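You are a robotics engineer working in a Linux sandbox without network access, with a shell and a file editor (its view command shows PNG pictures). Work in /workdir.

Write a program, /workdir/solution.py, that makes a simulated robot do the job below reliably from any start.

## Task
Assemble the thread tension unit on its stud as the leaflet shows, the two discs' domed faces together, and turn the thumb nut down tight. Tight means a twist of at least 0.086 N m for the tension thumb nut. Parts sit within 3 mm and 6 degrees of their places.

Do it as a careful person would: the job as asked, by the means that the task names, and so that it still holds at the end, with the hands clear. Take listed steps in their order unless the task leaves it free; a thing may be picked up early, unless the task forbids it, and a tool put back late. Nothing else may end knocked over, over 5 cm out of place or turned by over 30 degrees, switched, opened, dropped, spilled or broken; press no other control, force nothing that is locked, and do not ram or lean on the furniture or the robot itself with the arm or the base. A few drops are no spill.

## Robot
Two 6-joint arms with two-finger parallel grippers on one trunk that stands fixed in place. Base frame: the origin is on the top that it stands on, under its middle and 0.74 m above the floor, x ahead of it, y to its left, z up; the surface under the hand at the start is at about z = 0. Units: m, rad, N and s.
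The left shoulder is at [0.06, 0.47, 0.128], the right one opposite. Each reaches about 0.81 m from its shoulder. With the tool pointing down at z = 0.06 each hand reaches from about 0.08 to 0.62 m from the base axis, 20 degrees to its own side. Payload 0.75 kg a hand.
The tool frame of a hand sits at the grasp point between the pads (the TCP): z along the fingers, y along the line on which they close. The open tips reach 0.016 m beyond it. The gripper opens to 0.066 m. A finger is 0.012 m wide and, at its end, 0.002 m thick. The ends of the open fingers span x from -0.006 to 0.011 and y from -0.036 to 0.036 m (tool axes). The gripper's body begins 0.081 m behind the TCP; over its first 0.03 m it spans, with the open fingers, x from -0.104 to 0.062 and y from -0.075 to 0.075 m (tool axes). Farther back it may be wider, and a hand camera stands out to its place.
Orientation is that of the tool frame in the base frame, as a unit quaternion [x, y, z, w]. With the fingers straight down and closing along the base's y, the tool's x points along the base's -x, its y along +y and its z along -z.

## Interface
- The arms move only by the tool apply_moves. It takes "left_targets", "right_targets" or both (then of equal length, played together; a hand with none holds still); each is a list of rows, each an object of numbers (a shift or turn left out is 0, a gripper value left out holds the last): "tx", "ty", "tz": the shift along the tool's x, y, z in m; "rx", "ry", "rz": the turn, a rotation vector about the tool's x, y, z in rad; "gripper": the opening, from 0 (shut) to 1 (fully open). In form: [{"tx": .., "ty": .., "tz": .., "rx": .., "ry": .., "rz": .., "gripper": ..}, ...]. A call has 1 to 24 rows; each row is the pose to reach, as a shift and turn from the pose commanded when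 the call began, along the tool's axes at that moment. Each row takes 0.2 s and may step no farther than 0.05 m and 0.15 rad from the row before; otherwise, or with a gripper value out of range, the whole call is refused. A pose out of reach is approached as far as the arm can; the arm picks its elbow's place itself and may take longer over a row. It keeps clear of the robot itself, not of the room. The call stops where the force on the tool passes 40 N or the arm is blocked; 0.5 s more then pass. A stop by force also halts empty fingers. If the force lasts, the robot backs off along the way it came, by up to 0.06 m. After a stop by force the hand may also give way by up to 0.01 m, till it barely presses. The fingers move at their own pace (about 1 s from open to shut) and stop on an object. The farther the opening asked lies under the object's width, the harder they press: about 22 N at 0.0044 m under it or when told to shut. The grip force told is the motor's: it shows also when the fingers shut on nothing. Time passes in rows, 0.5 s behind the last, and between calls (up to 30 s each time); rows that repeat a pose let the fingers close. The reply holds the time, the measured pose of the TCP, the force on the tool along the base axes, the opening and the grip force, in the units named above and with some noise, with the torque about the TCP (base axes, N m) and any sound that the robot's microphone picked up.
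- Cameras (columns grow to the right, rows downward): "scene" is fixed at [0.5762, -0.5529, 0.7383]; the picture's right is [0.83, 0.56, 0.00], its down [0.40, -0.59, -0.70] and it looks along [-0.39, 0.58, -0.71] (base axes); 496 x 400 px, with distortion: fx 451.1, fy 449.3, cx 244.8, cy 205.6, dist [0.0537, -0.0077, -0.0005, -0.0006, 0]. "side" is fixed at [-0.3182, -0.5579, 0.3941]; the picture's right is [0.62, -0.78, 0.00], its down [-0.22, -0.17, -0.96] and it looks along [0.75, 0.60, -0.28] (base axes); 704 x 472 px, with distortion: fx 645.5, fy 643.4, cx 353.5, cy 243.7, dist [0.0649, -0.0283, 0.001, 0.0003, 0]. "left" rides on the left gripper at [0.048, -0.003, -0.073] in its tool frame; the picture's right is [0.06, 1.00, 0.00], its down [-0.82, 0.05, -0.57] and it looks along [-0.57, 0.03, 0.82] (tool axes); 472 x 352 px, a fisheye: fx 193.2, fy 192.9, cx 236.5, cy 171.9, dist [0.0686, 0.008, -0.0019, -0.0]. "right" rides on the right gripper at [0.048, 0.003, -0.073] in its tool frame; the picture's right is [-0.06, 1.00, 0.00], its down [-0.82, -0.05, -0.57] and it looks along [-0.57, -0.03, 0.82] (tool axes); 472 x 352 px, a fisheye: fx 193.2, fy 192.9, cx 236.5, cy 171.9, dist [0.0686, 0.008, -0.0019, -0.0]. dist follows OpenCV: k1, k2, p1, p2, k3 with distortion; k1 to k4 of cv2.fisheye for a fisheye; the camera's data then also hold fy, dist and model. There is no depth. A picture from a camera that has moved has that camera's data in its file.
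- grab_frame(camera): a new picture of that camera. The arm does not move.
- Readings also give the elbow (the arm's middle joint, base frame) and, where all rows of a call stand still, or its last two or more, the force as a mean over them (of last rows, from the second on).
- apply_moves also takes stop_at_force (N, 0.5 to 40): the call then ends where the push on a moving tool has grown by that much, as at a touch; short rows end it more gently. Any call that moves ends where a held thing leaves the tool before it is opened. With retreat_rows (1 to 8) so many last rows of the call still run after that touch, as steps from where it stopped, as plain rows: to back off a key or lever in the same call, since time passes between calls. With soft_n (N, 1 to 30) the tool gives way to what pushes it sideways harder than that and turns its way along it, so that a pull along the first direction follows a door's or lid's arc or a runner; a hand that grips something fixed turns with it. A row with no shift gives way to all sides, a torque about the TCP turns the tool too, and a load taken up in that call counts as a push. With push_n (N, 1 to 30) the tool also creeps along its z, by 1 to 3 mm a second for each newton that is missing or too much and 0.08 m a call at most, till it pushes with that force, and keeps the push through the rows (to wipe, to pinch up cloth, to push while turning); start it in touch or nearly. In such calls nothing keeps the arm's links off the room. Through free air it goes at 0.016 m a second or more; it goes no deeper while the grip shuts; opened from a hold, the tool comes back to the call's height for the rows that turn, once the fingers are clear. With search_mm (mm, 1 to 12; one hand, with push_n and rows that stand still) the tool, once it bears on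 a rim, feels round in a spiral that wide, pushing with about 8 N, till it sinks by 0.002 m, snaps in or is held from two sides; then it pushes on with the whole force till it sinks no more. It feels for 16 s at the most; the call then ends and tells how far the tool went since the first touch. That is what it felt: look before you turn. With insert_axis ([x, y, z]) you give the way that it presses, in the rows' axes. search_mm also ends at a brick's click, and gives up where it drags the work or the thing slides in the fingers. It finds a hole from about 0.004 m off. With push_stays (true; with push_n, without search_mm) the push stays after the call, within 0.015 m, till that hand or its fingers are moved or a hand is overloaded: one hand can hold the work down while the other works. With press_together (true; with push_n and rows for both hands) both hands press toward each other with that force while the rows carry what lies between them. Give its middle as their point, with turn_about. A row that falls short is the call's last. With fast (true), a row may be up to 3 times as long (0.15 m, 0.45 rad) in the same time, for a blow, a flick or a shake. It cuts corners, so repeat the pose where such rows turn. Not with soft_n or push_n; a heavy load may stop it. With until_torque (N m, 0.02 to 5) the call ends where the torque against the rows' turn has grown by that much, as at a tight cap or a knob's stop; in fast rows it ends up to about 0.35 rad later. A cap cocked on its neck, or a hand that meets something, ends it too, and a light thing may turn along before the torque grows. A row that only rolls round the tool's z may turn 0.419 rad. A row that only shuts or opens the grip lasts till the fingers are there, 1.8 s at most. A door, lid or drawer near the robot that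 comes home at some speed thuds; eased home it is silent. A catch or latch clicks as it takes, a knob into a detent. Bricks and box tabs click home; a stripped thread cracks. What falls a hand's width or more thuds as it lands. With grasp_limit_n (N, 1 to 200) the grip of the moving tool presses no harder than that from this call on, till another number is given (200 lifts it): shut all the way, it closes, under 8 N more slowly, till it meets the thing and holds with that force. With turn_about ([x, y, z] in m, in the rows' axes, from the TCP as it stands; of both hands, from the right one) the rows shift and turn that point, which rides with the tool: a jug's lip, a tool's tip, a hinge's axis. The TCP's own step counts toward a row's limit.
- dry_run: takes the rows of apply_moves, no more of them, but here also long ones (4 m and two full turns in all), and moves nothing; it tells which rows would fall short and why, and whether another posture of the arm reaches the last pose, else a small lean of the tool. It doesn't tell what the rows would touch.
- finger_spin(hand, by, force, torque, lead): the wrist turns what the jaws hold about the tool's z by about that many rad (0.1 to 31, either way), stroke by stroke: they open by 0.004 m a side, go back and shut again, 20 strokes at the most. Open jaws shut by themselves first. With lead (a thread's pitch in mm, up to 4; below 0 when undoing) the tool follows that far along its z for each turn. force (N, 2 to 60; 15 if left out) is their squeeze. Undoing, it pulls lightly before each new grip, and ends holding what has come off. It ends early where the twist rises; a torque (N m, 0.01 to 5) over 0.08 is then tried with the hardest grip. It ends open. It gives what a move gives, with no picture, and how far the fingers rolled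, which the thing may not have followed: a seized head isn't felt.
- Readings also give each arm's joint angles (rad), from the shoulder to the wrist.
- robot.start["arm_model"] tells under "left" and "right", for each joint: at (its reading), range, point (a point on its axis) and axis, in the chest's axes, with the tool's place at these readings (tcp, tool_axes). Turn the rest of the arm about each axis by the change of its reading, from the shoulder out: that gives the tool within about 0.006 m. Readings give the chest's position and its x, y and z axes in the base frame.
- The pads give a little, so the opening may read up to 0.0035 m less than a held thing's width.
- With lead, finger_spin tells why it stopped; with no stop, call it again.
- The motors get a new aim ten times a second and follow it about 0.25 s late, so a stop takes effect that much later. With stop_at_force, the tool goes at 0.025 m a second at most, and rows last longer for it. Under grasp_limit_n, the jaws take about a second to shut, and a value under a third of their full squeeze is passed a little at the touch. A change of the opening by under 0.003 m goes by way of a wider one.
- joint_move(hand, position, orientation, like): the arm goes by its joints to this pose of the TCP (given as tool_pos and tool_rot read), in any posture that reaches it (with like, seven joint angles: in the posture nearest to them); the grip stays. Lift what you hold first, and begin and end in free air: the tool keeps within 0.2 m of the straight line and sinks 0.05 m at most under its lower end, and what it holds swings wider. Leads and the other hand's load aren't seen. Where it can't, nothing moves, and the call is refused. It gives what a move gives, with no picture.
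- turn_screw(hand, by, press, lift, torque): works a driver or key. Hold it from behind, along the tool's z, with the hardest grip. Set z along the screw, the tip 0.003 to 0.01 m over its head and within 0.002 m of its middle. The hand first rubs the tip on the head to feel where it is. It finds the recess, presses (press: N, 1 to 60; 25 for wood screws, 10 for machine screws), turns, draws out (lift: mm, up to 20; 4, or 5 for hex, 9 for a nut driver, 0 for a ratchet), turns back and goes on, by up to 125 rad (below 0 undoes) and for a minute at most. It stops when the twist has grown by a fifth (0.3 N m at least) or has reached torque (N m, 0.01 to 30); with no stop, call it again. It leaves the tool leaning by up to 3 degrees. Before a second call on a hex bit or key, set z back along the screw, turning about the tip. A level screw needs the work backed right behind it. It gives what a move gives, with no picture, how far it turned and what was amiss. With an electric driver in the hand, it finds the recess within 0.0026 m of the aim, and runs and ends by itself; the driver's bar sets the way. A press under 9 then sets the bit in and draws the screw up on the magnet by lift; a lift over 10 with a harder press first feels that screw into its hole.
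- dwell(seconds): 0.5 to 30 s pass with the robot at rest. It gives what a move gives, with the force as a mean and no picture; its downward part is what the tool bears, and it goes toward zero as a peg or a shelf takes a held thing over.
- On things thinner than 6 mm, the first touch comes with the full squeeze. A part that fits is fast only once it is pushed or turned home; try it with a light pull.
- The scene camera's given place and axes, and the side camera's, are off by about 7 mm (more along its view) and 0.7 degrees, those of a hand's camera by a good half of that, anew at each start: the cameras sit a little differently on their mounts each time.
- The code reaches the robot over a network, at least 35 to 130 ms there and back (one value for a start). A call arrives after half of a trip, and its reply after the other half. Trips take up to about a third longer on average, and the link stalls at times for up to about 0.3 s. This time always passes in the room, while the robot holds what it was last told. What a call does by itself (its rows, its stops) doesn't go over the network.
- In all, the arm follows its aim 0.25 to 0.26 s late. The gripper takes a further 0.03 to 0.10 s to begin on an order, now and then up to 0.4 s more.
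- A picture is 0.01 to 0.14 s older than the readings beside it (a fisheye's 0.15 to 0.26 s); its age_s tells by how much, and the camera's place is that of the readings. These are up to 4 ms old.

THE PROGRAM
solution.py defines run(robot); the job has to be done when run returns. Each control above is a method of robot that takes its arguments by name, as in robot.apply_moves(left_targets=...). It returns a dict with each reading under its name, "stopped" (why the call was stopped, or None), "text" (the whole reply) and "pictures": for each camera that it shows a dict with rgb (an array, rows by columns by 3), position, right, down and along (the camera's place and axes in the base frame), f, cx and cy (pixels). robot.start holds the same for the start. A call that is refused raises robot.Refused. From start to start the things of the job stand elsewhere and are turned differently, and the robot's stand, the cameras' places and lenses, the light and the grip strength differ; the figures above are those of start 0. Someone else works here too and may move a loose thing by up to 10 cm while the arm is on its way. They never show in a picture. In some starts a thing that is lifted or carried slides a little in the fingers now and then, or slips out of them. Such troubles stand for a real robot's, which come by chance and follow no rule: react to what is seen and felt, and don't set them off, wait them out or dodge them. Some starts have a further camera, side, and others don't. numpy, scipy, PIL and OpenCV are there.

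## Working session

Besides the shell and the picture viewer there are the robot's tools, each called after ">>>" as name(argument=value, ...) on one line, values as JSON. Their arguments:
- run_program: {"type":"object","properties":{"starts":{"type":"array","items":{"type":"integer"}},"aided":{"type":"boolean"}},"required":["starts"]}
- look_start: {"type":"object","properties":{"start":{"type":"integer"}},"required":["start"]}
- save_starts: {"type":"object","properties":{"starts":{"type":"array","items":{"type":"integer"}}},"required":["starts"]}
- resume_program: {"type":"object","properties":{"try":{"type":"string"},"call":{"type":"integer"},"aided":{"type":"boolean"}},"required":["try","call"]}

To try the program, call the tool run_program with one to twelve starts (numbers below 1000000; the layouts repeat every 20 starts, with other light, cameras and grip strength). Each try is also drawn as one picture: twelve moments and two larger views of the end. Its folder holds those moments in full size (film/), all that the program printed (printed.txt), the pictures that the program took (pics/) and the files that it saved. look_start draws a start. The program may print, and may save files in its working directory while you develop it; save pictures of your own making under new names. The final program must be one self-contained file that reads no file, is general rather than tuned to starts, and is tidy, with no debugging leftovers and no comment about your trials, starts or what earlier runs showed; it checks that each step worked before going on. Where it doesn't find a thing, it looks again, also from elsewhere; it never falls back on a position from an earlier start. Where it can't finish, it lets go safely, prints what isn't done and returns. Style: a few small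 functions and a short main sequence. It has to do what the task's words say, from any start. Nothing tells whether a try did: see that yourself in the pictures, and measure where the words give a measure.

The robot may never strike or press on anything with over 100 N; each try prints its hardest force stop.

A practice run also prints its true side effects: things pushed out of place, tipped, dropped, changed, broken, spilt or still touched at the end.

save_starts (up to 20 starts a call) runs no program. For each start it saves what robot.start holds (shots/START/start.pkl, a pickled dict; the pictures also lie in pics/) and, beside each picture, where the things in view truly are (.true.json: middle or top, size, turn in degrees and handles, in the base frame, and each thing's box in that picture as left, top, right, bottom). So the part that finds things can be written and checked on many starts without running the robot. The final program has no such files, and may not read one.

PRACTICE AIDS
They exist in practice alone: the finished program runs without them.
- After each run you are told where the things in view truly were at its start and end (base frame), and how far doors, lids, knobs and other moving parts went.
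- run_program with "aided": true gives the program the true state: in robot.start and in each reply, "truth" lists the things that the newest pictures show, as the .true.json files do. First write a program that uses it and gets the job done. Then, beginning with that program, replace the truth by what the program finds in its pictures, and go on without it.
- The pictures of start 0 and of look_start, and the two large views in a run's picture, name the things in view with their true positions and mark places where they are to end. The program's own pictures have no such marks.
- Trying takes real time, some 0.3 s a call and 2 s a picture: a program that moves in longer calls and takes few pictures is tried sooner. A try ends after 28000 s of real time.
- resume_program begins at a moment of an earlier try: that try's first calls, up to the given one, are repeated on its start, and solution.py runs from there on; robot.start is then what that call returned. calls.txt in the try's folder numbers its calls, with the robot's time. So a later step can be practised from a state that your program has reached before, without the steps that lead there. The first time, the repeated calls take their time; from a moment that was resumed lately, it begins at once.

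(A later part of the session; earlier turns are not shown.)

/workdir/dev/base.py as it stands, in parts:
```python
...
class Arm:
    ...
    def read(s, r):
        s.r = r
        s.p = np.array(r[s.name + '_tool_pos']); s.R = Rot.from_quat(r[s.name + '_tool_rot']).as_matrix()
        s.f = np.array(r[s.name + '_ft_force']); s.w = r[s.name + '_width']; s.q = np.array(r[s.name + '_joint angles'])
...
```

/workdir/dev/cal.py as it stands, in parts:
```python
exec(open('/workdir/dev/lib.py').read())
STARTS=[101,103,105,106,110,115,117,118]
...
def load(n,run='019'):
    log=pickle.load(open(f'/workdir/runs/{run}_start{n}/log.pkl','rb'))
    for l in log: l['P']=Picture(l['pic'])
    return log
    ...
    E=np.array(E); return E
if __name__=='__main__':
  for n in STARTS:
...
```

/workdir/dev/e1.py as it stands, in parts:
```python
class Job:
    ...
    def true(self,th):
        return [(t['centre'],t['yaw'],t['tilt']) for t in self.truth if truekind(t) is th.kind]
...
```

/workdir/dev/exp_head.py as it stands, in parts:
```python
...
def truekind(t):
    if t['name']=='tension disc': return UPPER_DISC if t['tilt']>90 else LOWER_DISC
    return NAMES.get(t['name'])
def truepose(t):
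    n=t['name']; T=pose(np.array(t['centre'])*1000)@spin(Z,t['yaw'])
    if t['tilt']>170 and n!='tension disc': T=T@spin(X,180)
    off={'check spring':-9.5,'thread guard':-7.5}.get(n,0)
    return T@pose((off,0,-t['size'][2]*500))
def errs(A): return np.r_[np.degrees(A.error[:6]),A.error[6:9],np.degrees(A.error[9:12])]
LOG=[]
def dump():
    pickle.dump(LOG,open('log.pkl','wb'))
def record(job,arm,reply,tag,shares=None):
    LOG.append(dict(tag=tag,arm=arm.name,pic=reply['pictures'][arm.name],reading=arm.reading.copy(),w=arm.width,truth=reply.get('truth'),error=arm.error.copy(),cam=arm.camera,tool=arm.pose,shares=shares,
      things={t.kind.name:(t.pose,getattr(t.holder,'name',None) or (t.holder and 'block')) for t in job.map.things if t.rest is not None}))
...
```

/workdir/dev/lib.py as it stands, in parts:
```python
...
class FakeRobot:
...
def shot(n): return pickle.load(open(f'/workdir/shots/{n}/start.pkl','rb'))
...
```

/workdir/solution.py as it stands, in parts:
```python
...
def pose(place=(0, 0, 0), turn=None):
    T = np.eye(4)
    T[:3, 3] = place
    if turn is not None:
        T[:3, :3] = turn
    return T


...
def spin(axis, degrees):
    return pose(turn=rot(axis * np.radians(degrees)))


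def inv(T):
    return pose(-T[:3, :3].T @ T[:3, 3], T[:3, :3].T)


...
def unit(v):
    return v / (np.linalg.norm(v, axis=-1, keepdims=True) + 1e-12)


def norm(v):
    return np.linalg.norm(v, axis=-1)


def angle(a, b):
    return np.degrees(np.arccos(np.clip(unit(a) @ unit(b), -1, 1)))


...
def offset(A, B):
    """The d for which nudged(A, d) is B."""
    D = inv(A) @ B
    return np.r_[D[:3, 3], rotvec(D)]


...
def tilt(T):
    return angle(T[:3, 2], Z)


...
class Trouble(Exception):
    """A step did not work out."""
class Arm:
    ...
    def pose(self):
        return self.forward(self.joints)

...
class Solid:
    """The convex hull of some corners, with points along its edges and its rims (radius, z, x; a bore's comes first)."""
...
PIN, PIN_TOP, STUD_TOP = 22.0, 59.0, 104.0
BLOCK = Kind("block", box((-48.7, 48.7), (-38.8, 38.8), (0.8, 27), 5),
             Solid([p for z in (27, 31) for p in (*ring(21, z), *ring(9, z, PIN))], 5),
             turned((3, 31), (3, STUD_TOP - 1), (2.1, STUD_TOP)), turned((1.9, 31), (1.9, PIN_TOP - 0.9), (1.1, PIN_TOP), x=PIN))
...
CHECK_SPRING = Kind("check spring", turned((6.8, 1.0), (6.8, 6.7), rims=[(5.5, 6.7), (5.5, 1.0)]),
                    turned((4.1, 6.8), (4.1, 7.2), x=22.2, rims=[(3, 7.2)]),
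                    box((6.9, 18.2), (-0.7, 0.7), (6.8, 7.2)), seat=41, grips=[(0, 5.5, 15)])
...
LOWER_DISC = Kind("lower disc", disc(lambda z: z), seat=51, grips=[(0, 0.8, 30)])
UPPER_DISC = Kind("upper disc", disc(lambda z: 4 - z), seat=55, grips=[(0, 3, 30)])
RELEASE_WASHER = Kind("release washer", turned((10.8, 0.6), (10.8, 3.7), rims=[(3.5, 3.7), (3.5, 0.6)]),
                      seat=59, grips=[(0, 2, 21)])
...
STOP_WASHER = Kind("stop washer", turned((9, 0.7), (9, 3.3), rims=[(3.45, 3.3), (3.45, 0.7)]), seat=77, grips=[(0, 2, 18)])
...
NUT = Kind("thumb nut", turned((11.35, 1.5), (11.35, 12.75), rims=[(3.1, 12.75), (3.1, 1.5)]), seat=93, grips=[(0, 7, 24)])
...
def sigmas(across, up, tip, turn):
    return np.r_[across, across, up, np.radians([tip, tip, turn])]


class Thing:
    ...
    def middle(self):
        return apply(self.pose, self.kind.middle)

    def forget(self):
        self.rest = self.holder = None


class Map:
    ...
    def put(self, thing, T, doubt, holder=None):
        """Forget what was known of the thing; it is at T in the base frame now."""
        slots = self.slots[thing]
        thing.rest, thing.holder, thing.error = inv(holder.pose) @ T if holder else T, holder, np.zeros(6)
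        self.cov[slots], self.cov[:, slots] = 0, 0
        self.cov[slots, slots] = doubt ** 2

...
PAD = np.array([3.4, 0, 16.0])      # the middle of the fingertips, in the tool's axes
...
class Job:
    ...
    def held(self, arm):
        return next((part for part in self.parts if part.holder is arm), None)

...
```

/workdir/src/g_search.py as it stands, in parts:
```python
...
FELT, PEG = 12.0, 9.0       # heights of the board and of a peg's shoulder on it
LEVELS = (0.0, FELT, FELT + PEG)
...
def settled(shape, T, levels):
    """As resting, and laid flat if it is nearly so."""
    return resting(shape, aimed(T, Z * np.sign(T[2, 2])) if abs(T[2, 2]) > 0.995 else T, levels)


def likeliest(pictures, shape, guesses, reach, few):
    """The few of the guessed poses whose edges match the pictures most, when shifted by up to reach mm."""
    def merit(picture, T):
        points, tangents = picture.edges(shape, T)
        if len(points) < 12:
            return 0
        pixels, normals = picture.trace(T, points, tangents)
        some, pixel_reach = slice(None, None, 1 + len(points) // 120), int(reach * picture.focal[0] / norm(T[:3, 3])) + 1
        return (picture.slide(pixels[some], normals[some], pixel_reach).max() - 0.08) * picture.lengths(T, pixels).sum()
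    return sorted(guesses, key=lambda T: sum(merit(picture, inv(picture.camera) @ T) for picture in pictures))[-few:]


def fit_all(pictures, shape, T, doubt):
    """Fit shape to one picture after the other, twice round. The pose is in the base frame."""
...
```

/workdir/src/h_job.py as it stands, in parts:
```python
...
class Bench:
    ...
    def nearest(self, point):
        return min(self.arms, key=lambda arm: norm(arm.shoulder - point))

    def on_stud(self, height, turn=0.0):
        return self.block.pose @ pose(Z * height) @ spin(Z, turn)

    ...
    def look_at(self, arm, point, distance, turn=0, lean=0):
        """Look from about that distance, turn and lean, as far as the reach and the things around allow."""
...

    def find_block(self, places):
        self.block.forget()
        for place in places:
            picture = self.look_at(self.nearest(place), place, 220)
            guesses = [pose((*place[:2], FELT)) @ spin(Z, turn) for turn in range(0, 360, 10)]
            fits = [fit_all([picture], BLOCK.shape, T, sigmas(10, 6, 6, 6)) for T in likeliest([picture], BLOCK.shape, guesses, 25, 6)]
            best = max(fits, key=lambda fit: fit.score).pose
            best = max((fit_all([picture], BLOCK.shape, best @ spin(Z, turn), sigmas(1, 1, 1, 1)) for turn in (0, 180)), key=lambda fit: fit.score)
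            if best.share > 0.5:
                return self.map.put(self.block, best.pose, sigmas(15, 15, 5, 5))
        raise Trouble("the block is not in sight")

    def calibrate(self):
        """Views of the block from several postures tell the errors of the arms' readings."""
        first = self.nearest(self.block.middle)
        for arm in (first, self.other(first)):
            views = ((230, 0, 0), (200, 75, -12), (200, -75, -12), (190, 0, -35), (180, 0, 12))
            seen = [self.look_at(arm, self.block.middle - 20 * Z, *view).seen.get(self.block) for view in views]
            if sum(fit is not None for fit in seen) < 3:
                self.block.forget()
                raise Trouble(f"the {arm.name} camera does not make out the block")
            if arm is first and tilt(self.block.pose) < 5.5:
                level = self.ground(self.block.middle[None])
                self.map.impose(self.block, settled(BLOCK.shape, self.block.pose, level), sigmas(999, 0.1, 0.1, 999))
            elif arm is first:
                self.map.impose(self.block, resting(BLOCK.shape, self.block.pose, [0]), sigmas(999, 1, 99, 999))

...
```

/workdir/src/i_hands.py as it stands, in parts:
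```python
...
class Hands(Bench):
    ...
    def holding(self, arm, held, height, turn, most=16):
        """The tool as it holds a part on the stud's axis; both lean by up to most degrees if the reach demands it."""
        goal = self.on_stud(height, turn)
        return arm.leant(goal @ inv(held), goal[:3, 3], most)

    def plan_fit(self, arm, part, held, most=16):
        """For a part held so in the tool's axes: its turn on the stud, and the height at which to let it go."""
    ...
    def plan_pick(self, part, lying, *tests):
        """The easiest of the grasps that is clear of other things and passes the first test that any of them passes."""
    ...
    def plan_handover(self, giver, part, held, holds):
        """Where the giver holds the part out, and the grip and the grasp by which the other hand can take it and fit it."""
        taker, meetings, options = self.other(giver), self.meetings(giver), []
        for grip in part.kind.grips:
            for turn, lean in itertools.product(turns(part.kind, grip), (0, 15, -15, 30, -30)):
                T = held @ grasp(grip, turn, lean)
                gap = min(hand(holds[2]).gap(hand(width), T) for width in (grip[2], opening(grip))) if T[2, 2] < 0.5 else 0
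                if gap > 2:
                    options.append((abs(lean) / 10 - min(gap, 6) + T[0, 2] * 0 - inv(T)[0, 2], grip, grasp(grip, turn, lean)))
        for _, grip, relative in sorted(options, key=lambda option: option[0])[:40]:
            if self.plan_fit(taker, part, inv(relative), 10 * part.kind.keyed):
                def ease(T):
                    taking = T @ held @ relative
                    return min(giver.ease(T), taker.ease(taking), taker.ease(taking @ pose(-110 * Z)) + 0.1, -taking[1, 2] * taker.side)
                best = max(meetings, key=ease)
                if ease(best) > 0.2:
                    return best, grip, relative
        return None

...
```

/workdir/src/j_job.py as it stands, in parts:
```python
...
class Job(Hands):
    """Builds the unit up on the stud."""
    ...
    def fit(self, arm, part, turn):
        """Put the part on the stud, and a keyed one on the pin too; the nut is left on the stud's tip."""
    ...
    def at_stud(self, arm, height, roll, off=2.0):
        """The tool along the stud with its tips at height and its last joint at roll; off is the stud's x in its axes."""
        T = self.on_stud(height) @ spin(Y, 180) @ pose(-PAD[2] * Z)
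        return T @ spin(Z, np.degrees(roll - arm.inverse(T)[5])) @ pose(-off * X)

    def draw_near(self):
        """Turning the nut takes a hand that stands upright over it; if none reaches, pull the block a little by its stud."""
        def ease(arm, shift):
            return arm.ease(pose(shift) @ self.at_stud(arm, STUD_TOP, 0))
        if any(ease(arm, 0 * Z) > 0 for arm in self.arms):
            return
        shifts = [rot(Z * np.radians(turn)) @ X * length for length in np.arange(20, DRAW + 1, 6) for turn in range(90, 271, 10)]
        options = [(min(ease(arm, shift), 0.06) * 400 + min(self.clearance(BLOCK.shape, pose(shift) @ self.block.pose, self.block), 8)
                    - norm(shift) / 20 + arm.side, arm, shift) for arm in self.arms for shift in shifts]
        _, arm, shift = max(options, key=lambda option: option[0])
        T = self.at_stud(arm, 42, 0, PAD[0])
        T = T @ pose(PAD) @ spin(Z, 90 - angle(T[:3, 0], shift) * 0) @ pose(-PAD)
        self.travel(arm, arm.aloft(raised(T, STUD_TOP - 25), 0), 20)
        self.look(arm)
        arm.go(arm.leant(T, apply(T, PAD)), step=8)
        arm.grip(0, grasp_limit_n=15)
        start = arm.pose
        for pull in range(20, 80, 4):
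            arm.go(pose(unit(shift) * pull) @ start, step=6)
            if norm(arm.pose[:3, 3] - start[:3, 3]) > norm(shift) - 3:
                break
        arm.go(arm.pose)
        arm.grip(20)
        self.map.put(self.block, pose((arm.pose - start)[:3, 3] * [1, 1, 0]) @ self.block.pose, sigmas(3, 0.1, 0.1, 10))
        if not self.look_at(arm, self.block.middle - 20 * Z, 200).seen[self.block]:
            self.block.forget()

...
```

View /workdir/v/a.png

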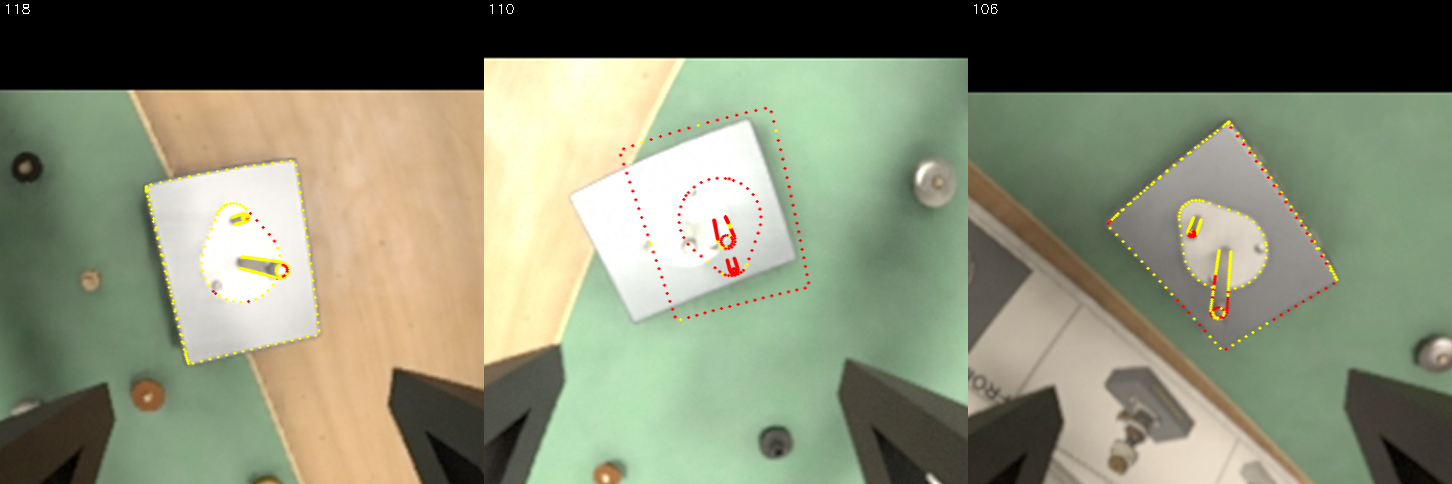

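```bash
cd /workdir; python3 - <<'E'
def sub(fn,a,b):
    s=open(fn).read(); assert s.count(a)==1,(fn,a,s.count(a)); open(fn,'w').write(s.replace(a,b))
s=open('src/h_job.py').read()
a=s.index('    def find_block'); b=s.index('    def calibrate')
s=s[:a]+'''    def find_block(self, places):
        """Its outline is the same both ways round, so a picture also has to tell on which side the pin is."""
        self.block.forget()
        for place, turn in itertools.product(places[:3], (0, 90, -90)):
            pictures = [self.look_at(self.nearest(place), place, 220, turn, -12)]
            guesses = [pose((*place[:2], FELT)) @ spin(Y, tip) @ spin(Z, turn) for turn in range(0, 180, 6) for tip in (0, -12)]
            fits = [fit_all(pictures, BLOCK.shape, T, sigmas(14, 8, 4, 3)) for T in likeliest(pictures, BLOCK.shape, guesses, 40, 5)]
            worse, better = ranked(fit_all(pictures, BLOCK.shape, ranked(fits)[-1].pose @ spin(Z, turn), sigmas(2, 4, 2, 1)) for turn in (0, 180))
            if better.share > 0.65 and better.score > worse.score + 25:
                return self.map.put(self.block, better.pose, sigmas(15, 15, 5, 5))
        raise Trouble("the block is not in sight")

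'''+s[b:]
open('src/h_job.py','w').write(s)
sub('src/g_search.py','def likeliest(','''def ranked(fits):
    return sorted(fits, key=lambda fit: fit.score)


def likeliest(''')
sub('src/i_hands.py',' + T[0, 2] * 0 - inv(T)[0, 2]',' - inv(T)[0, 2]')
sub('src/j_job.py','''        T = self.at_stud(arm, 42, 0, PAD[0])
        T = T @ pose(PAD) @ spin(Z, 90 - angle(T[:3, 0], shift) * 0) @ pose(-PAD)
''','''        T = min((self.at_stud(arm, 42, roll, PAD[0]) for roll in np.arange(-2.6, 2.7, 0.1)), key=lambda T: abs(T[:3, 0] @ shift))
''')
E
cat > dev/spy.py <<'E'

# instrumentation
TRUTH={}; T0=time.time()
def wrap(cls,name,after=None,before=None):
    f=getattr(cls,name)
    def g(self,*a,**k):
        if before: before(self,*a)
        r=f(self,*a,**k)
        if after: after(self,r,*a)
        return r
    setattr(cls,name,g)
class Spy:
    def __init__(s,robot): s.r=robot; s.start=robot.start; s.Refused=robot.Refused; s.n=0
    def __getattr__(s,n):
        f=getattr(s.r,n)
        def g(**k):
            s.n+=1; r=f(**k)
            if n=='grab_frame':
                s.last=r; discs=[]
                for t in r.get('truth') or []:
                    if t['name']=='tension disc': discs.append(t)
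                    elif truekind(t): TRUTH[truekind(t)]=t
                for t in discs: TRUTH[truekind(t)]=t
            elif r.get('stopped') and 'until_torque' not in k: say('   STOP',r['stopped'])
            return r
        return g
SPY=None
LINES=[]
def say(*a): LINES.append(f'{SPY.n:4d} '+' '.join(map(str,a)))
def print(*a):
    import builtins; say('!!',*a); builtins.print(SPY.n,*a)
def tr(k):
    t=TRUTH.get(k); return '' if not t else f"T{(np.array(t['centre'])*1000).round().astype(int).tolist()} y{t['yaw']:.0f} t{t['tilt']}"
def trel(k):
    t,b=TRUTH.get(k),TRUTH.get(BLOCK)
    return '' if not t or not b else f"Trel{(np.array(t['centre'])*1000-np.array(b['centre'])*1000+[0,0,52-t['size'][2]*500]).round().astype(int).tolist()} t{t['tilt']}"
def caller():
    import sys; f=sys._getframe(3); o=[]
    while f and len(o)<3:
        if f.f_code.co_name not in('g','<listcomp>','look_at'): o.append(f.f_code.co_name)
        f=f.f_back
    return '<'.join(o)
def pz(T): return f'{T[:3,3].round().astype(int).tolist()} y{np.degrees(np.arctan2(T[1,0],T[0,0])):.0f} t{tilt(T):.0f}'
def relog(J,A,tag):
    LOG[-1].update(tag=tag,cam=A.camera,tool=A.pose,things={t.kind.name:(t.pose,getattr(t.holder,'name',None) or (t.holder and 'block')) for t in J.map.things if t.rest is not None})
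wrap(Job,'look',lambda J,p,A:(record(J,A,J.robot.last,caller(),{t.kind.name:f and round(float(f.share),2) for t,f in p.seen.items()}),LOG[-1].update(n=SPY.n)))
def after_check(J,p,A,part,*a):
    relog(J,A,part.kind.name[:8]+' '+caller()); h=inv(A.pose)@part.pose
    o=f'   #{len(LOG)-1} {caller().split("<")[0]:7s} held {h[:3,3].round(1)} swing {np.degrees(np.arctan2(h[0,2],-h[2,2])):.0f} w{A.width:.1f}'
    if J.block.known and norm(offset(J.block.pose,part.pose)[:2])<30: o+=f' rel {offset(J.block.pose,part.pose)[:3].round(1)} tilt {tilt(inv(J.block.pose)@part.pose):.0f} '+trel(part.kind)
    else: o+=f' at t{tilt(part.pose):.0f} '+tr(part.kind)
    say(o)
wrap(Job,'check_grip',after_check)
wrap(Arm,'wiggle',lambda A,r,*a:say('      wiggle',a[0],A.force[2]))
wrap(Job,'survey',lambda J,r:say('survey: spots',[s.place[:2].astype(int).tolist() for s in J.spots],'block',pz(J.block.pose),tr(BLOCK),'cpu',round(time.process_time())))
wrap(Job,'calibrate',lambda J,r:say('calib',[errs(A)[:9].round(1) for A in J.arms]),lambda J:say('block found',pz(J.block.pose),tr(BLOCK)))
wrap(Job,'draw_near',lambda J,r:say('drawn',J.block.known and pz(J.block.pose),tr(BLOCK)))
def after_ex(J,r,spot):
    P=[p for p in J.parts if p.known and not p.holder and norm((p.middle-spot.place)[:2])<25]; relog(J,J.nearest(spot.place),'examine')
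    say(f'  #{len(LOG)-1} examined',spot.place[:2],[(p.kind.name,p.middle.round().tolist(),round(tilt(p.pose)),tr(p.kind)) for p in P])
wrap(Job,'examine',after_ex)
wrap(Job,'assemble',None,lambda J,p:say('==',p.kind.name,'cpu',round(time.process_time()),'real',round(time.time()-T0)))
wrap(Job,'close_on',lambda J,r,A,p,rel,g:say(f'  #{len(LOG)-1} closed w{A.width:.1f}'),lambda J,A,p,rel,g:say(f'  pick {A.name} grip {g} lean {180-tilt(rel):.0f} tool t{180-tilt(A.pose):.0f} q',A.reading.round(1)))
wrap(Job,'hand_over',None,lambda J,A,p,*a:say('  handover',A.name))
wrap(Job,'put_down',lambda J,r,A,p:say('  put down',pz(p.pose)))
wrap(Job,'check_seat',lambda J,r,A,p:(relog(J,A,'seat '+p.kind.name),say(f'  #{len(LOG)-1} SEAT',offset(J.block.pose,p.pose)[:3].round(1),trel(p.kind),'want',p.kind.seat,tr(BLOCK))))
wrap(Job,'nut_height',lambda J,r,A,p:(relog(J,A,'nut'),say(f'  #{len(LOG)-1} nut z {r:.1f}',trel(NUT),tr(BLOCK))))
wrap(Job,'stroke',lambda J,r,A,h:r and say('  stop'))
wrap(Job,'wrench',lambda J,r,A:say('  twist',round(r,3)))
run0=run
def run(robot):
    global SPY
    SPY=Spy(robot)
    try: run0(SPY)
    finally: say('end cpu',round(time.process_time()),'real',round(time.time()-T0)); open('trace.txt','w').write('\n'.join(LINES)+'\n'); dump()
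E
cat > dev/mk.sh <<'E'
#!/bin/bash
cd /workdir; cat src/[a-y]*.py dev/exp_head.py dev/spy.py "$@" > solution.py; python3 -m py_compile solution.py
E
cat > /tmp/pl.py <<'E'
exec(open('/workdir/dev/lib.py').read())
def world(n):
    J=Job(FakeRobot(shot(n))); d={}
    for f in glob.glob(f'/workdir/shots/{n}/pics/*.true.json'):
        for t in json.load(open(f))['things']:
            if truekind(t): d[truekind(t)]=t
    base={CHECK_SPRING:(274,205,25,0,0,8),LOWER_DISC:(355,140,23,0,0,4),UPPER_DISC:(355,220,23,0,0,4),RELEASE_WASHER:(265,-145,23,0,0,4),STOP_WASHER:(265,-300,23,0,0,4)}
    for k,v in base.items(): d.setdefault(k,dict(name=k.name,centre=np.array(v[:3])/1000,yaw=0,tilt=0,size=[0,0,v[5]/1000]))
    J.board=Solid([(x,y,z) for x in (190,510) for y in (-415,395) for z in (-12,12)],500)
    for th in J.map.things:
        t=d[th.kind]; T=truepose(t)
        if 0<t['tilt']<170:
            c=np.array(t['centre'])*1000; T=pose(c)@spin(Y,-t['tilt'])@pose(-c)@T
        J.map.put(th,T,sigmas(1,1,1,1))
    return J
if __name__=='__main__':
  for n in map(int,sys.argv[1:]):
    J=world(n); o=f'{n}: '; t0=time.time()
    e=[A.ease(J.at_stud(A,STUD_TOP,0)) for A in J.arms]
    if max(e)<=0:
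        A=J.arms[0]; J.map.put(J.block,pose(unit((A.shoulder-J.block.middle)*[1,1,0])*43)@J.block.pose,sigmas(1,1,1,1)); o+='DRAG '
    for part in J.parts:
        lying=settled(part.kind.shape,part.pose,LEVELS); t1=time.time()
        for i,test in enumerate((lambda arm, held, grip: J.plan_fit(arm, part, held, 10 * part.kind.keyed),lambda arm, held, grip: held[2, 2] > -0.65 and J.plan_handover(arm, part, held, grip),lambda arm, held, grip: held[2, 2] < -0.65)):
            plan=J.plan_pick(part,lying,test)
            if plan: break
        if plan:
            A,g,rel=plan; o+=f"{part.kind.name[:3]}:{A.name[0]}{180-tilt(rel):.0f}"+('g' if g is not part.kind.grips[0] else '')+['','HAND','PUT'][i]
            if i==0:
                turn,h=J.plan_fit(A,part,inv(rel)); tl=tilt(inv(J.block.pose)@J.holding(A,inv(rel),STUD_TOP+8,turn)@inv(rel)); o+=f'/t{tl:.0f}'*int(tl>1)+f'+{h-part.kind.seat:.0f}'
        else: o+=part.kind.name[:3]+':NONE'
        o+=f'({time.time()-t1:.0f}s) ' if time.time()-t1>3 else ' '
        J.map.put(part,J.on_stud(part.kind.seat),sigmas(1,1,1,1),J.block)
    print(o,flush=True)
E
cp /tmp/pl.py dev/pl.py; export OMP_NUM_THREADS=1; (timeout 500 python3 dev/pl.py $(seq 0 9) > /tmp/a.txt 2>&1 & timeout 500 python3 dev/pl.py $(seq 10 19) > /tmp/b.txt 2>&1; wait); cat /tmp/a.txt /tmp/b.txt
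```

```text
0: spr:l10+4 che:l0/t2+4 thr:l0+4 low:l10+9 upp:l10+7 rel:r0+8 bee:r0+5 sto:r0+8 num:r0+4 thu:r0+2 
1: spr:l0+4 che:l0+4 thr:r0/t6+4 low:l0+9 upp:l0+6 rel:r0+8 bee:r0+5 sto:r0+8 num:r0+4 thu:r0+2 
2: spr:l0+4 che:l0+4 thr:l20g/t4+5 low:l0+9 upp:l0+6 rel:r0+8 bee:r0+5 sto:r0+8 num:r0+4 thu:r0+2 
3: spr:l0+4 che:l0+4 thr:l10+2 low:l0+9 upp:l0+6 rel:r20+9 bee:l0+5 sto:r20+9 num:r20+4 thu:r20+4 
4: spr:l0+4 che:l0+4 thr:l0/t6+4 low:l0+9 upp:l0+6 rel:r10+8 bee:r10+5 sto:r10+8 num:r10+4 thu:r10+3 
5: DRAG spr:l0+4 che:l0/t2+4 thr:l0/t6+4 low:l0+9 upp:l0+6 rel:r20+9 bee:l180HAND sto:r20+9 num:r20+4 thu:r20+4 
6: DRAG spr:r130HAND che:l0+4 thr:l0/t6+4 low:l0+9 upp:l0+6 rel:r20+9 bee:l0+5 sto:r20+9 num:r20+4 thu:l0+3 
7: spr:l0+4 che:l0+4 thr:l0+4 low:l0+9 upp:l0+6 rel:r0+8 bee:r10+5 sto:r0+8 num:r0+4 thu:r0+2 
8: spr:l0+4 che:l0+4 thr:l0+4 low:l0+9 upp:l0+6 rel:r0+8 bee:r0+5 sto:r0+8 num:r0+4 thu:r10+2 
9: spr:l0+4 che:l0+4 thr:l0+4 low:l0+9 upp:l0+6 rel:r10+8 bee:r10+5 sto:r10+8 num:r10+4 thu:r10+3 
10: spr:r0+4 che:l0+4 thr:l0+4 low:l0+9 upp:l0+6 rel:r0+8 bee:r0+5 sto:r0+8 num:r0+4 thu:r30+2 
11: spr:l40+24 che:l0PUT thr:r10+4 low:l40+16 upp:l40+9 rel:r0+8 bee:r0+5 sto:r0+8 num:r0+4 thu:r10+3 
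12: spr:l0+4 che:l0+4 thr:l0+4 low:l0+9 upp:l0+6 rel:r0+8 bee:r0+5 sto:r0+8 num:r0+4 thu:r0+3 
13: spr:r0+4 che:l0/t8+4 thr:l0+4 low:l10+9 upp:l10+7 rel:r0+8 bee:r0+5 sto:r0+8 num:r0+4 thu:r0+2 
14: spr:l0+4 che:l0+4 thr:l0/t4+4 low:l0+9 upp:l0+6 rel:r20+9 bee:r20+5 sto:r20+9 num:r20+4 thu:r20+4 
15: DRAG spr:l0+4 che:l0+4 thr:l30+4 low:l0+9 upp:l0+6 rel:r10+8 bee:r10+5 sto:r10+8 num:r10+4 thu:r10+3 
16: spr:l0+4 che:l0+4 thr:l0+4 low:l0+9 upp:l0+6 rel:r0+8 bee:l0+5 sto:r0+8 num:r0+4 thu:l0+2 
17: spr:l10+4 che:l0/t6+4 thr:l10/t4+2 low:l10+9 upp:l10+7 rel:r0+8 bee:r0+5 sto:r0+8 num:r0+4 thu:r0+3 
18: spr:l30+4 che:l20/t10+5 thr:l20g/t10+5 low:l30+11 upp:l30+8 rel:r0+8 bee:r0+5 sto:r0+8 num:r0+4 thu:r0+2 
19: spr:r0+2 che:l0+4 thr:l0+4 low:l0+9 upp:l0+6 rel:r0+8 bee:r0+5 sto:r0+8 num:r0+4 thu:r0+3 
```

>>> run_program(starts=[12,5,6,11], aided=true)

```text
start 12: the program crashed; ended at 525 s after 242 calls; force stops 1, the hardest at 41 N; side effects: tn guard is still touched; picture: runs/021_start12/film.png
truly, at the start (base frame, m): tension stud block middle [0.256, 0.031, 0.064], turned 88.0 degrees; spring barrel middle [0.383, 0.014, 0.021], turned 122.0 degrees; check spring middle [0.274, 0.205, 0.025], turned 0.0 degrees; thread guard middle [0.41, 0.288, 0.019], turned -124.0 degrees; tension disc middle [0.355, 0.14, 0.023], turned -90.0 degrees; tension disc middle [0.355, 0.22, 0.023], turned -90.0 degrees; release washer middle [0.265, -0.145, 0.023], turned -90.0 degrees; beehive spring middle [0.353, -0.24, 0.019], turned 136.0 degrees; stop washer middle [0.265, -0.3, 0.023], turned -90.0 degrees; numbered dial middle [0.355, -0.16, 0.018], turned -90.0 degrees; tension thumb nut middle [0.371, -0.04, 0.019], turned 105.0 degrees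; tension unit board middle [0.35, -0.01, 0.014], turned -90.0 degrees; tension unit leaflet middle [0.614, -0.01, 0.133], turned -90.0 degrees; red t-shirt middle [0.315, 0.525, 0.036]; cream mending basket middle [0.31, 0.524, 0.03], turned -90.0 degrees
truly, at the end (base frame, m): tension stud block middle [0.256, 0.031, 0.064], turned 88.0 degrees; spring barrel middle [0.256, 0.032, 0.052], turned 90.0 degrees; check spring middle [0.256, 0.039, 0.064], turned 92.0 degrees; thread guard middle [0.256, 0.04, 0.108], turned 88.0 degrees; tension disc middle [0.355, 0.14, 0.023], turned -90.0 degrees; tension disc middle [0.355, 0.22, 0.023], turned -90.0 degrees; release washer middle [0.265, -0.145, 0.023], turned -90.0 degrees; beehive spring middle [0.353, -0.24, 0.019], turned 136.0 degrees; stop washer middle [0.265, -0.3, 0.023], turned -90.0 degrees; numbered dial middle [0.355, -0.16, 0.018], turned -90.0 degrees; tension thumb nut middle [0.371, -0.04, 0.019], turned 105.0 degrees; tension unit board middle [0.35, -0.01, 0.014], turned -90.0 degrees; blue shorts middle [0.296, -0.545, 0.031]; grey mending basket middle [0.31, -0.544, 0.03], turned -90.0 degrees; tension unit leaflet middle [0.614, -0.01, 0.133], turned -90.0 degrees; hand crank board middle [0.2, -0.01, -0.239], turned -90.0 degrees
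237 Trying again: the left arm was stopped: stopped in row 10 (left hand): the force on the tool passed its limit at 41 N (the readings are from after the stop); the commanded pose is now the measured one.
238 Trying again: there is no place to set the thread guard down.
239 Trying again: there is no place to set the thread guard down.
240 Trying again: there is no place to set the thread guard down.
241 Trying again: there is no place to set the thread guard down.
242 Trying again: there is no place to set the thread guard down.
242 Not finished: the thread guard could not be fitted.
Traceback (most recent call last):
  File "solution.py", line 1453, in run
    try: run0(SPY)
         ~~~~^^^^^
  File "solution.py", line 1359, in run
    job.withdraw()
    ~~~~~~~~~~~~^^
  File "solution.py", line 1343, in withdraw
    self.put_down(part.holder, part)
    ~~~~~~~~~~~~~^^^^^^^^^^^^^^^^^^^
  File "solution.py", line 1387, in g
    r=f(self,*a,**k)
  File "solution.py", line 1155, in put_down
    raise Trouble(f"there is no place to set the {part.kind.name} down")
<run_path>.Trouble: there is no place to set the thread guard down

start 5: the program ran to its end; ended at 104 s after 47 calls; force stops 0; side effects: none; picture: runs/021_start5/film.png
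truly, at the start (base frame, m): tension stud block middle [0.449, 0.012, 0.064], turned -94.0 degrees; spring barrel middle [0.213, 0.188, 0.021], turned -152.0 degrees; check spring middle [0.274, 0.205, 0.025], turned 0.0 degrees; thread guard middle [0.2, 0.322, 0.019], turned -61.0 degrees; tension disc middle [0.355, 0.14, 0.023], turned -90.0 degrees; tension disc middle [0.355, 0.22, 0.023], turned -90.0 degrees; release washer middle [0.265, -0.145, 0.023], turned -90.0 degrees; beehive spring middle [0.165, 0.063, 0.007], turned 130.0 degrees; stop washer middle [0.265, -0.3, 0.023], turned -90.0 degrees; numbered dial middle [0.355, -0.16, 0.018], turned -90.0 degrees; tension thumb nut middle [0.436, -0.142, 0.019], turned -86.0 degrees; tension unit board middle [0.35, -0.01, 0.014], turned -90.0 degrees; tension unit leaflet middle [0.609, 0.077, 0.133], turned -90.0 degrees; blue shorts middle [0.296, -0.545, 0.031]
truly, at the end (base frame, m): tension stud block middle [0.449, 0.012, 0.064], turned -94.0 degrees; spring barrel middle [0.213, 0.188, 0.021], turned -152.0 degrees; check spring middle [0.274, 0.205, 0.025], turned 0.0 degrees; thread guard middle [0.2, 0.322, 0.019], turned -61.0 degrees; tension disc middle [0.355, 0.14, 0.023], turned -90.0 degrees; tension disc middle [0.355, 0.22, 0.023], turned -90.0 degrees; release washer middle [0.265, -0.145, 0.023], turned -90.0 degrees; beehive spring middle [0.165, 0.063, 0.007], turned 130.0 degrees; stop washer middle [0.265, -0.3, 0.023], turned -90.0 degrees; numbered dial middle [0.355, -0.16, 0.018], turned -90.0 degrees; tension thumb nut middle [0.436, -0.142, 0.019], turned -86.0 degrees; red t-shirt middle [0.315, 0.525, 0.036]; blue shorts middle [0.296, -0.545, 0.031]; cream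 mending basket middle [0.31, 0.524, 0.03], turned -90.0 degrees; grey mending basket middle [0.31, -0.544, 0.03], turned -90.0 degrees; folded red t-shirt middle [0.065, 0.7, 0.031], turned -89.0 degrees
46 Not finished: the left camera does not make out the block.

start 6: the program ran to its end; ended at 1463 s after 619 calls; force stops 0; side effects: none; picture: runs/021_start6/film.png
truly, at the start (base frame, m): tension stud block middle [0.424, -0.005, 0.064], turned -92.0 degrees; spring barrel middle [0.169, -0.157, 0.01], turned -160.0 degrees; check spring middle [0.274, 0.205, 0.025], turned 0.0 degrees; thread guard middle [0.154, 0.086, 0.007], turned 32.0 degrees; tension disc middle [0.355, 0.14, 0.023], turned -90.0 degrees; tension disc middle [0.355, 0.22, 0.023], turned -90.0 degrees; release washer middle [0.265, -0.145, 0.023], turned -90.0 degrees; beehive spring middle [0.266, 0.072, 0.019], turned -137.0 degrees; stop washer middle [0.265, -0.3, 0.023], turned -90.0 degrees; numbered dial middle [0.355, -0.16, 0.018], turned -90.0 degrees; tension thumb nut middle [0.248, -0.058, 0.019], turned -171.0 degrees; tension unit board middle [0.35, -0.01, 0.014], turned -90.0 degrees; tension unit leaflet middle [0.617, 0.013, 0.133], turned -88.0 degrees; blue shorts middle [0.296, -0.545, 0.031]; grey mending basket middle [0.31, -0.544, 0.03], turned -90.0 degrees; red t-shirt middle [0.315, 0.525, 0.036]
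truly, at the end (base frame, m): tension stud block middle [0.403, 0.033, 0.064], turned -92.0 degrees; spring barrel middle [0.404, 0.032, 0.052], turned 165.0 degrees; check spring middle [0.403, 0.023, 0.057], turned -92.0 degrees; thread guard middle [0.403, 0.026, 0.067], turned -92.0 degrees; tension disc middle [0.404, 0.033, 0.065], turned -123.0 degrees; tension disc middle [0.404, 0.033, 0.069], turned -133.0 degrees; release washer middle [0.403, 0.033, 0.073], turned 119.0 degrees; beehive spring middle [0.404, 0.033, 0.082], turned -171.0 degrees; stop washer middle [0.265, -0.3, 0.023], turned -90.0 degrees; numbered dial middle [0.355, -0.16, 0.018], turned -90.0 degrees; tension thumb nut middle [0.248, -0.058, 0.019], turned -171.0 degrees; red t-shirt middle [0.315, 0.527, 0.036]; cream mending basket middle [0.31, 0.525, 0.03], turned -90.0 degrees; blue shorts middle [0.296, -0.545, 0.031]; grey mending basket middle [0.31, -0.544, 0.03], turned -90.0 degrees; folded red t-shirt middle [0.065, 0.7, 0.031], turned -89.0 degrees
533 Trying again: the fingers did not get hold of the stop washer.
550 Trying again: the fingers did not get hold of the stop washer.
567 Trying again: the fingers did not get hold of the stop washer.
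584 Trying again: the fingers did not get hold of the stop washer.
601 Trying again: the fingers did not get hold of the stop washer.
618 Trying again: the fingers did not get hold of the stop washer.
618 Not finished: the stop washer could not be fitted.

start 11: the program crashed; ended at 305 s after 131 calls; force stops 0; side effects: tn check is still touched; picture: runs/021_start11/film.png
truly, at the start (base frame, m): tension stud block middle [0.208, -0.216, 0.064], turned 8.0 degrees; spring barrel middle [0.381, 0.307, 0.021], turned -112.0 degrees; check spring middle [0.274, 0.205, 0.025], turned 0.0 degrees; thread guard middle [0.112, 0.052, 0.007], turned -34.0 degrees; tension disc middle [0.355, 0.14, 0.023], turned -90.0 degrees; tension disc middle [0.355, 0.22, 0.023], turned -90.0 degrees; release washer middle [0.265, -0.145, 0.023], turned -90.0 degrees; beehive spring middle [0.416, -0.237, 0.019], turned -60.0 degrees; stop washer middle [0.265, -0.3, 0.023], turned -90.0 degrees; numbered dial middle [0.355, -0.16, 0.018], turned -90.0 degrees; tension thumb nut middle [0.327, 0.072, 0.019], turned 163.0 degrees; tension unit board middle [0.35, -0.01, 0.014], turned -90.0 degrees; tension unit leaflet middle [0.611, 0.013, 0.133], turned -89.0 degrees; blue shorts middle [0.296, -0.545, 0.031]; grey mending basket middle [0.31, -0.544, 0.03], turned -90.0 degrees
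truly, at the end (base frame, m): tension stud block middle [0.208, -0.216, 0.064], turned 8.0 degrees; spring barrel middle [0.208, -0.216, 0.052], turned 91.0 degrees; check spring middle [0.275, 0.204, 0.052], turned 0.0 degrees; thread guard middle [0.112, 0.052, 0.007], turned -34.0 degrees; tension disc middle [0.355, 0.14, 0.023], turned -90.0 degrees; tension disc middle [0.355, 0.22, 0.023], turned -90.0 degrees; release washer middle [0.265, -0.145, 0.023], turned -90.0 degrees; beehive spring middle [0.416, -0.237, 0.019], turned -60.0 degrees; stop washer middle [0.265, -0.3, 0.023], turned -90.0 degrees; numbered dial middle [0.355, -0.16, 0.018], turned -90.0 degrees; tension thumb nut middle [0.327, 0.072, 0.019], turned 163.0 degrees; tension unit board middle [0.35, -0.01, 0.014], turned -90.0 degrees; blue shorts middle [0.296, -0.545, 0.031]; grey mending basket middle [0.31, -0.544, 0.03], turned -90.0 degrees; red t-shirt middle [0.315, 0.525, 0.036]; cream mending basket middle [0.31, 0.524, 0.03], turned -90.0 degrees
126 Trying again: there is no place to set the check spring down.
127 Trying again: there is no place to set the check spring down.
128 Trying again: there is no place to set the check spring down.
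129 Trying again: there is no place to set the check spring down.
130 Trying again: there is no place to set the check spring down.
131 Trying again: there is no place to set the check spring down.
131 Not finished: the check spring could not be fitted.
Traceback (most recent call last):
  File "solution.py", line 1453, in run
    try: run0(SPY)
         ~~~~^^^^^
  File "solution.py", line 1359, in run
    job.withdraw()
    ~~~~~~~~~~~~^^
  File "solution.py", line 1343, in withdraw
    self.put_down(part.holder, part)
    ~~~~~~~~~~~~~^^^^^^^^^^^^^^^^^^^
  File "solution.py", line 1387, in g
    r=f(self,*a,**k)
  File "solution.py", line 1155, in put_down
    raise Trouble(f"there is no place to set the {part.kind.name} down")
<run_path>.Trouble: there is no place to set the check spring down
```

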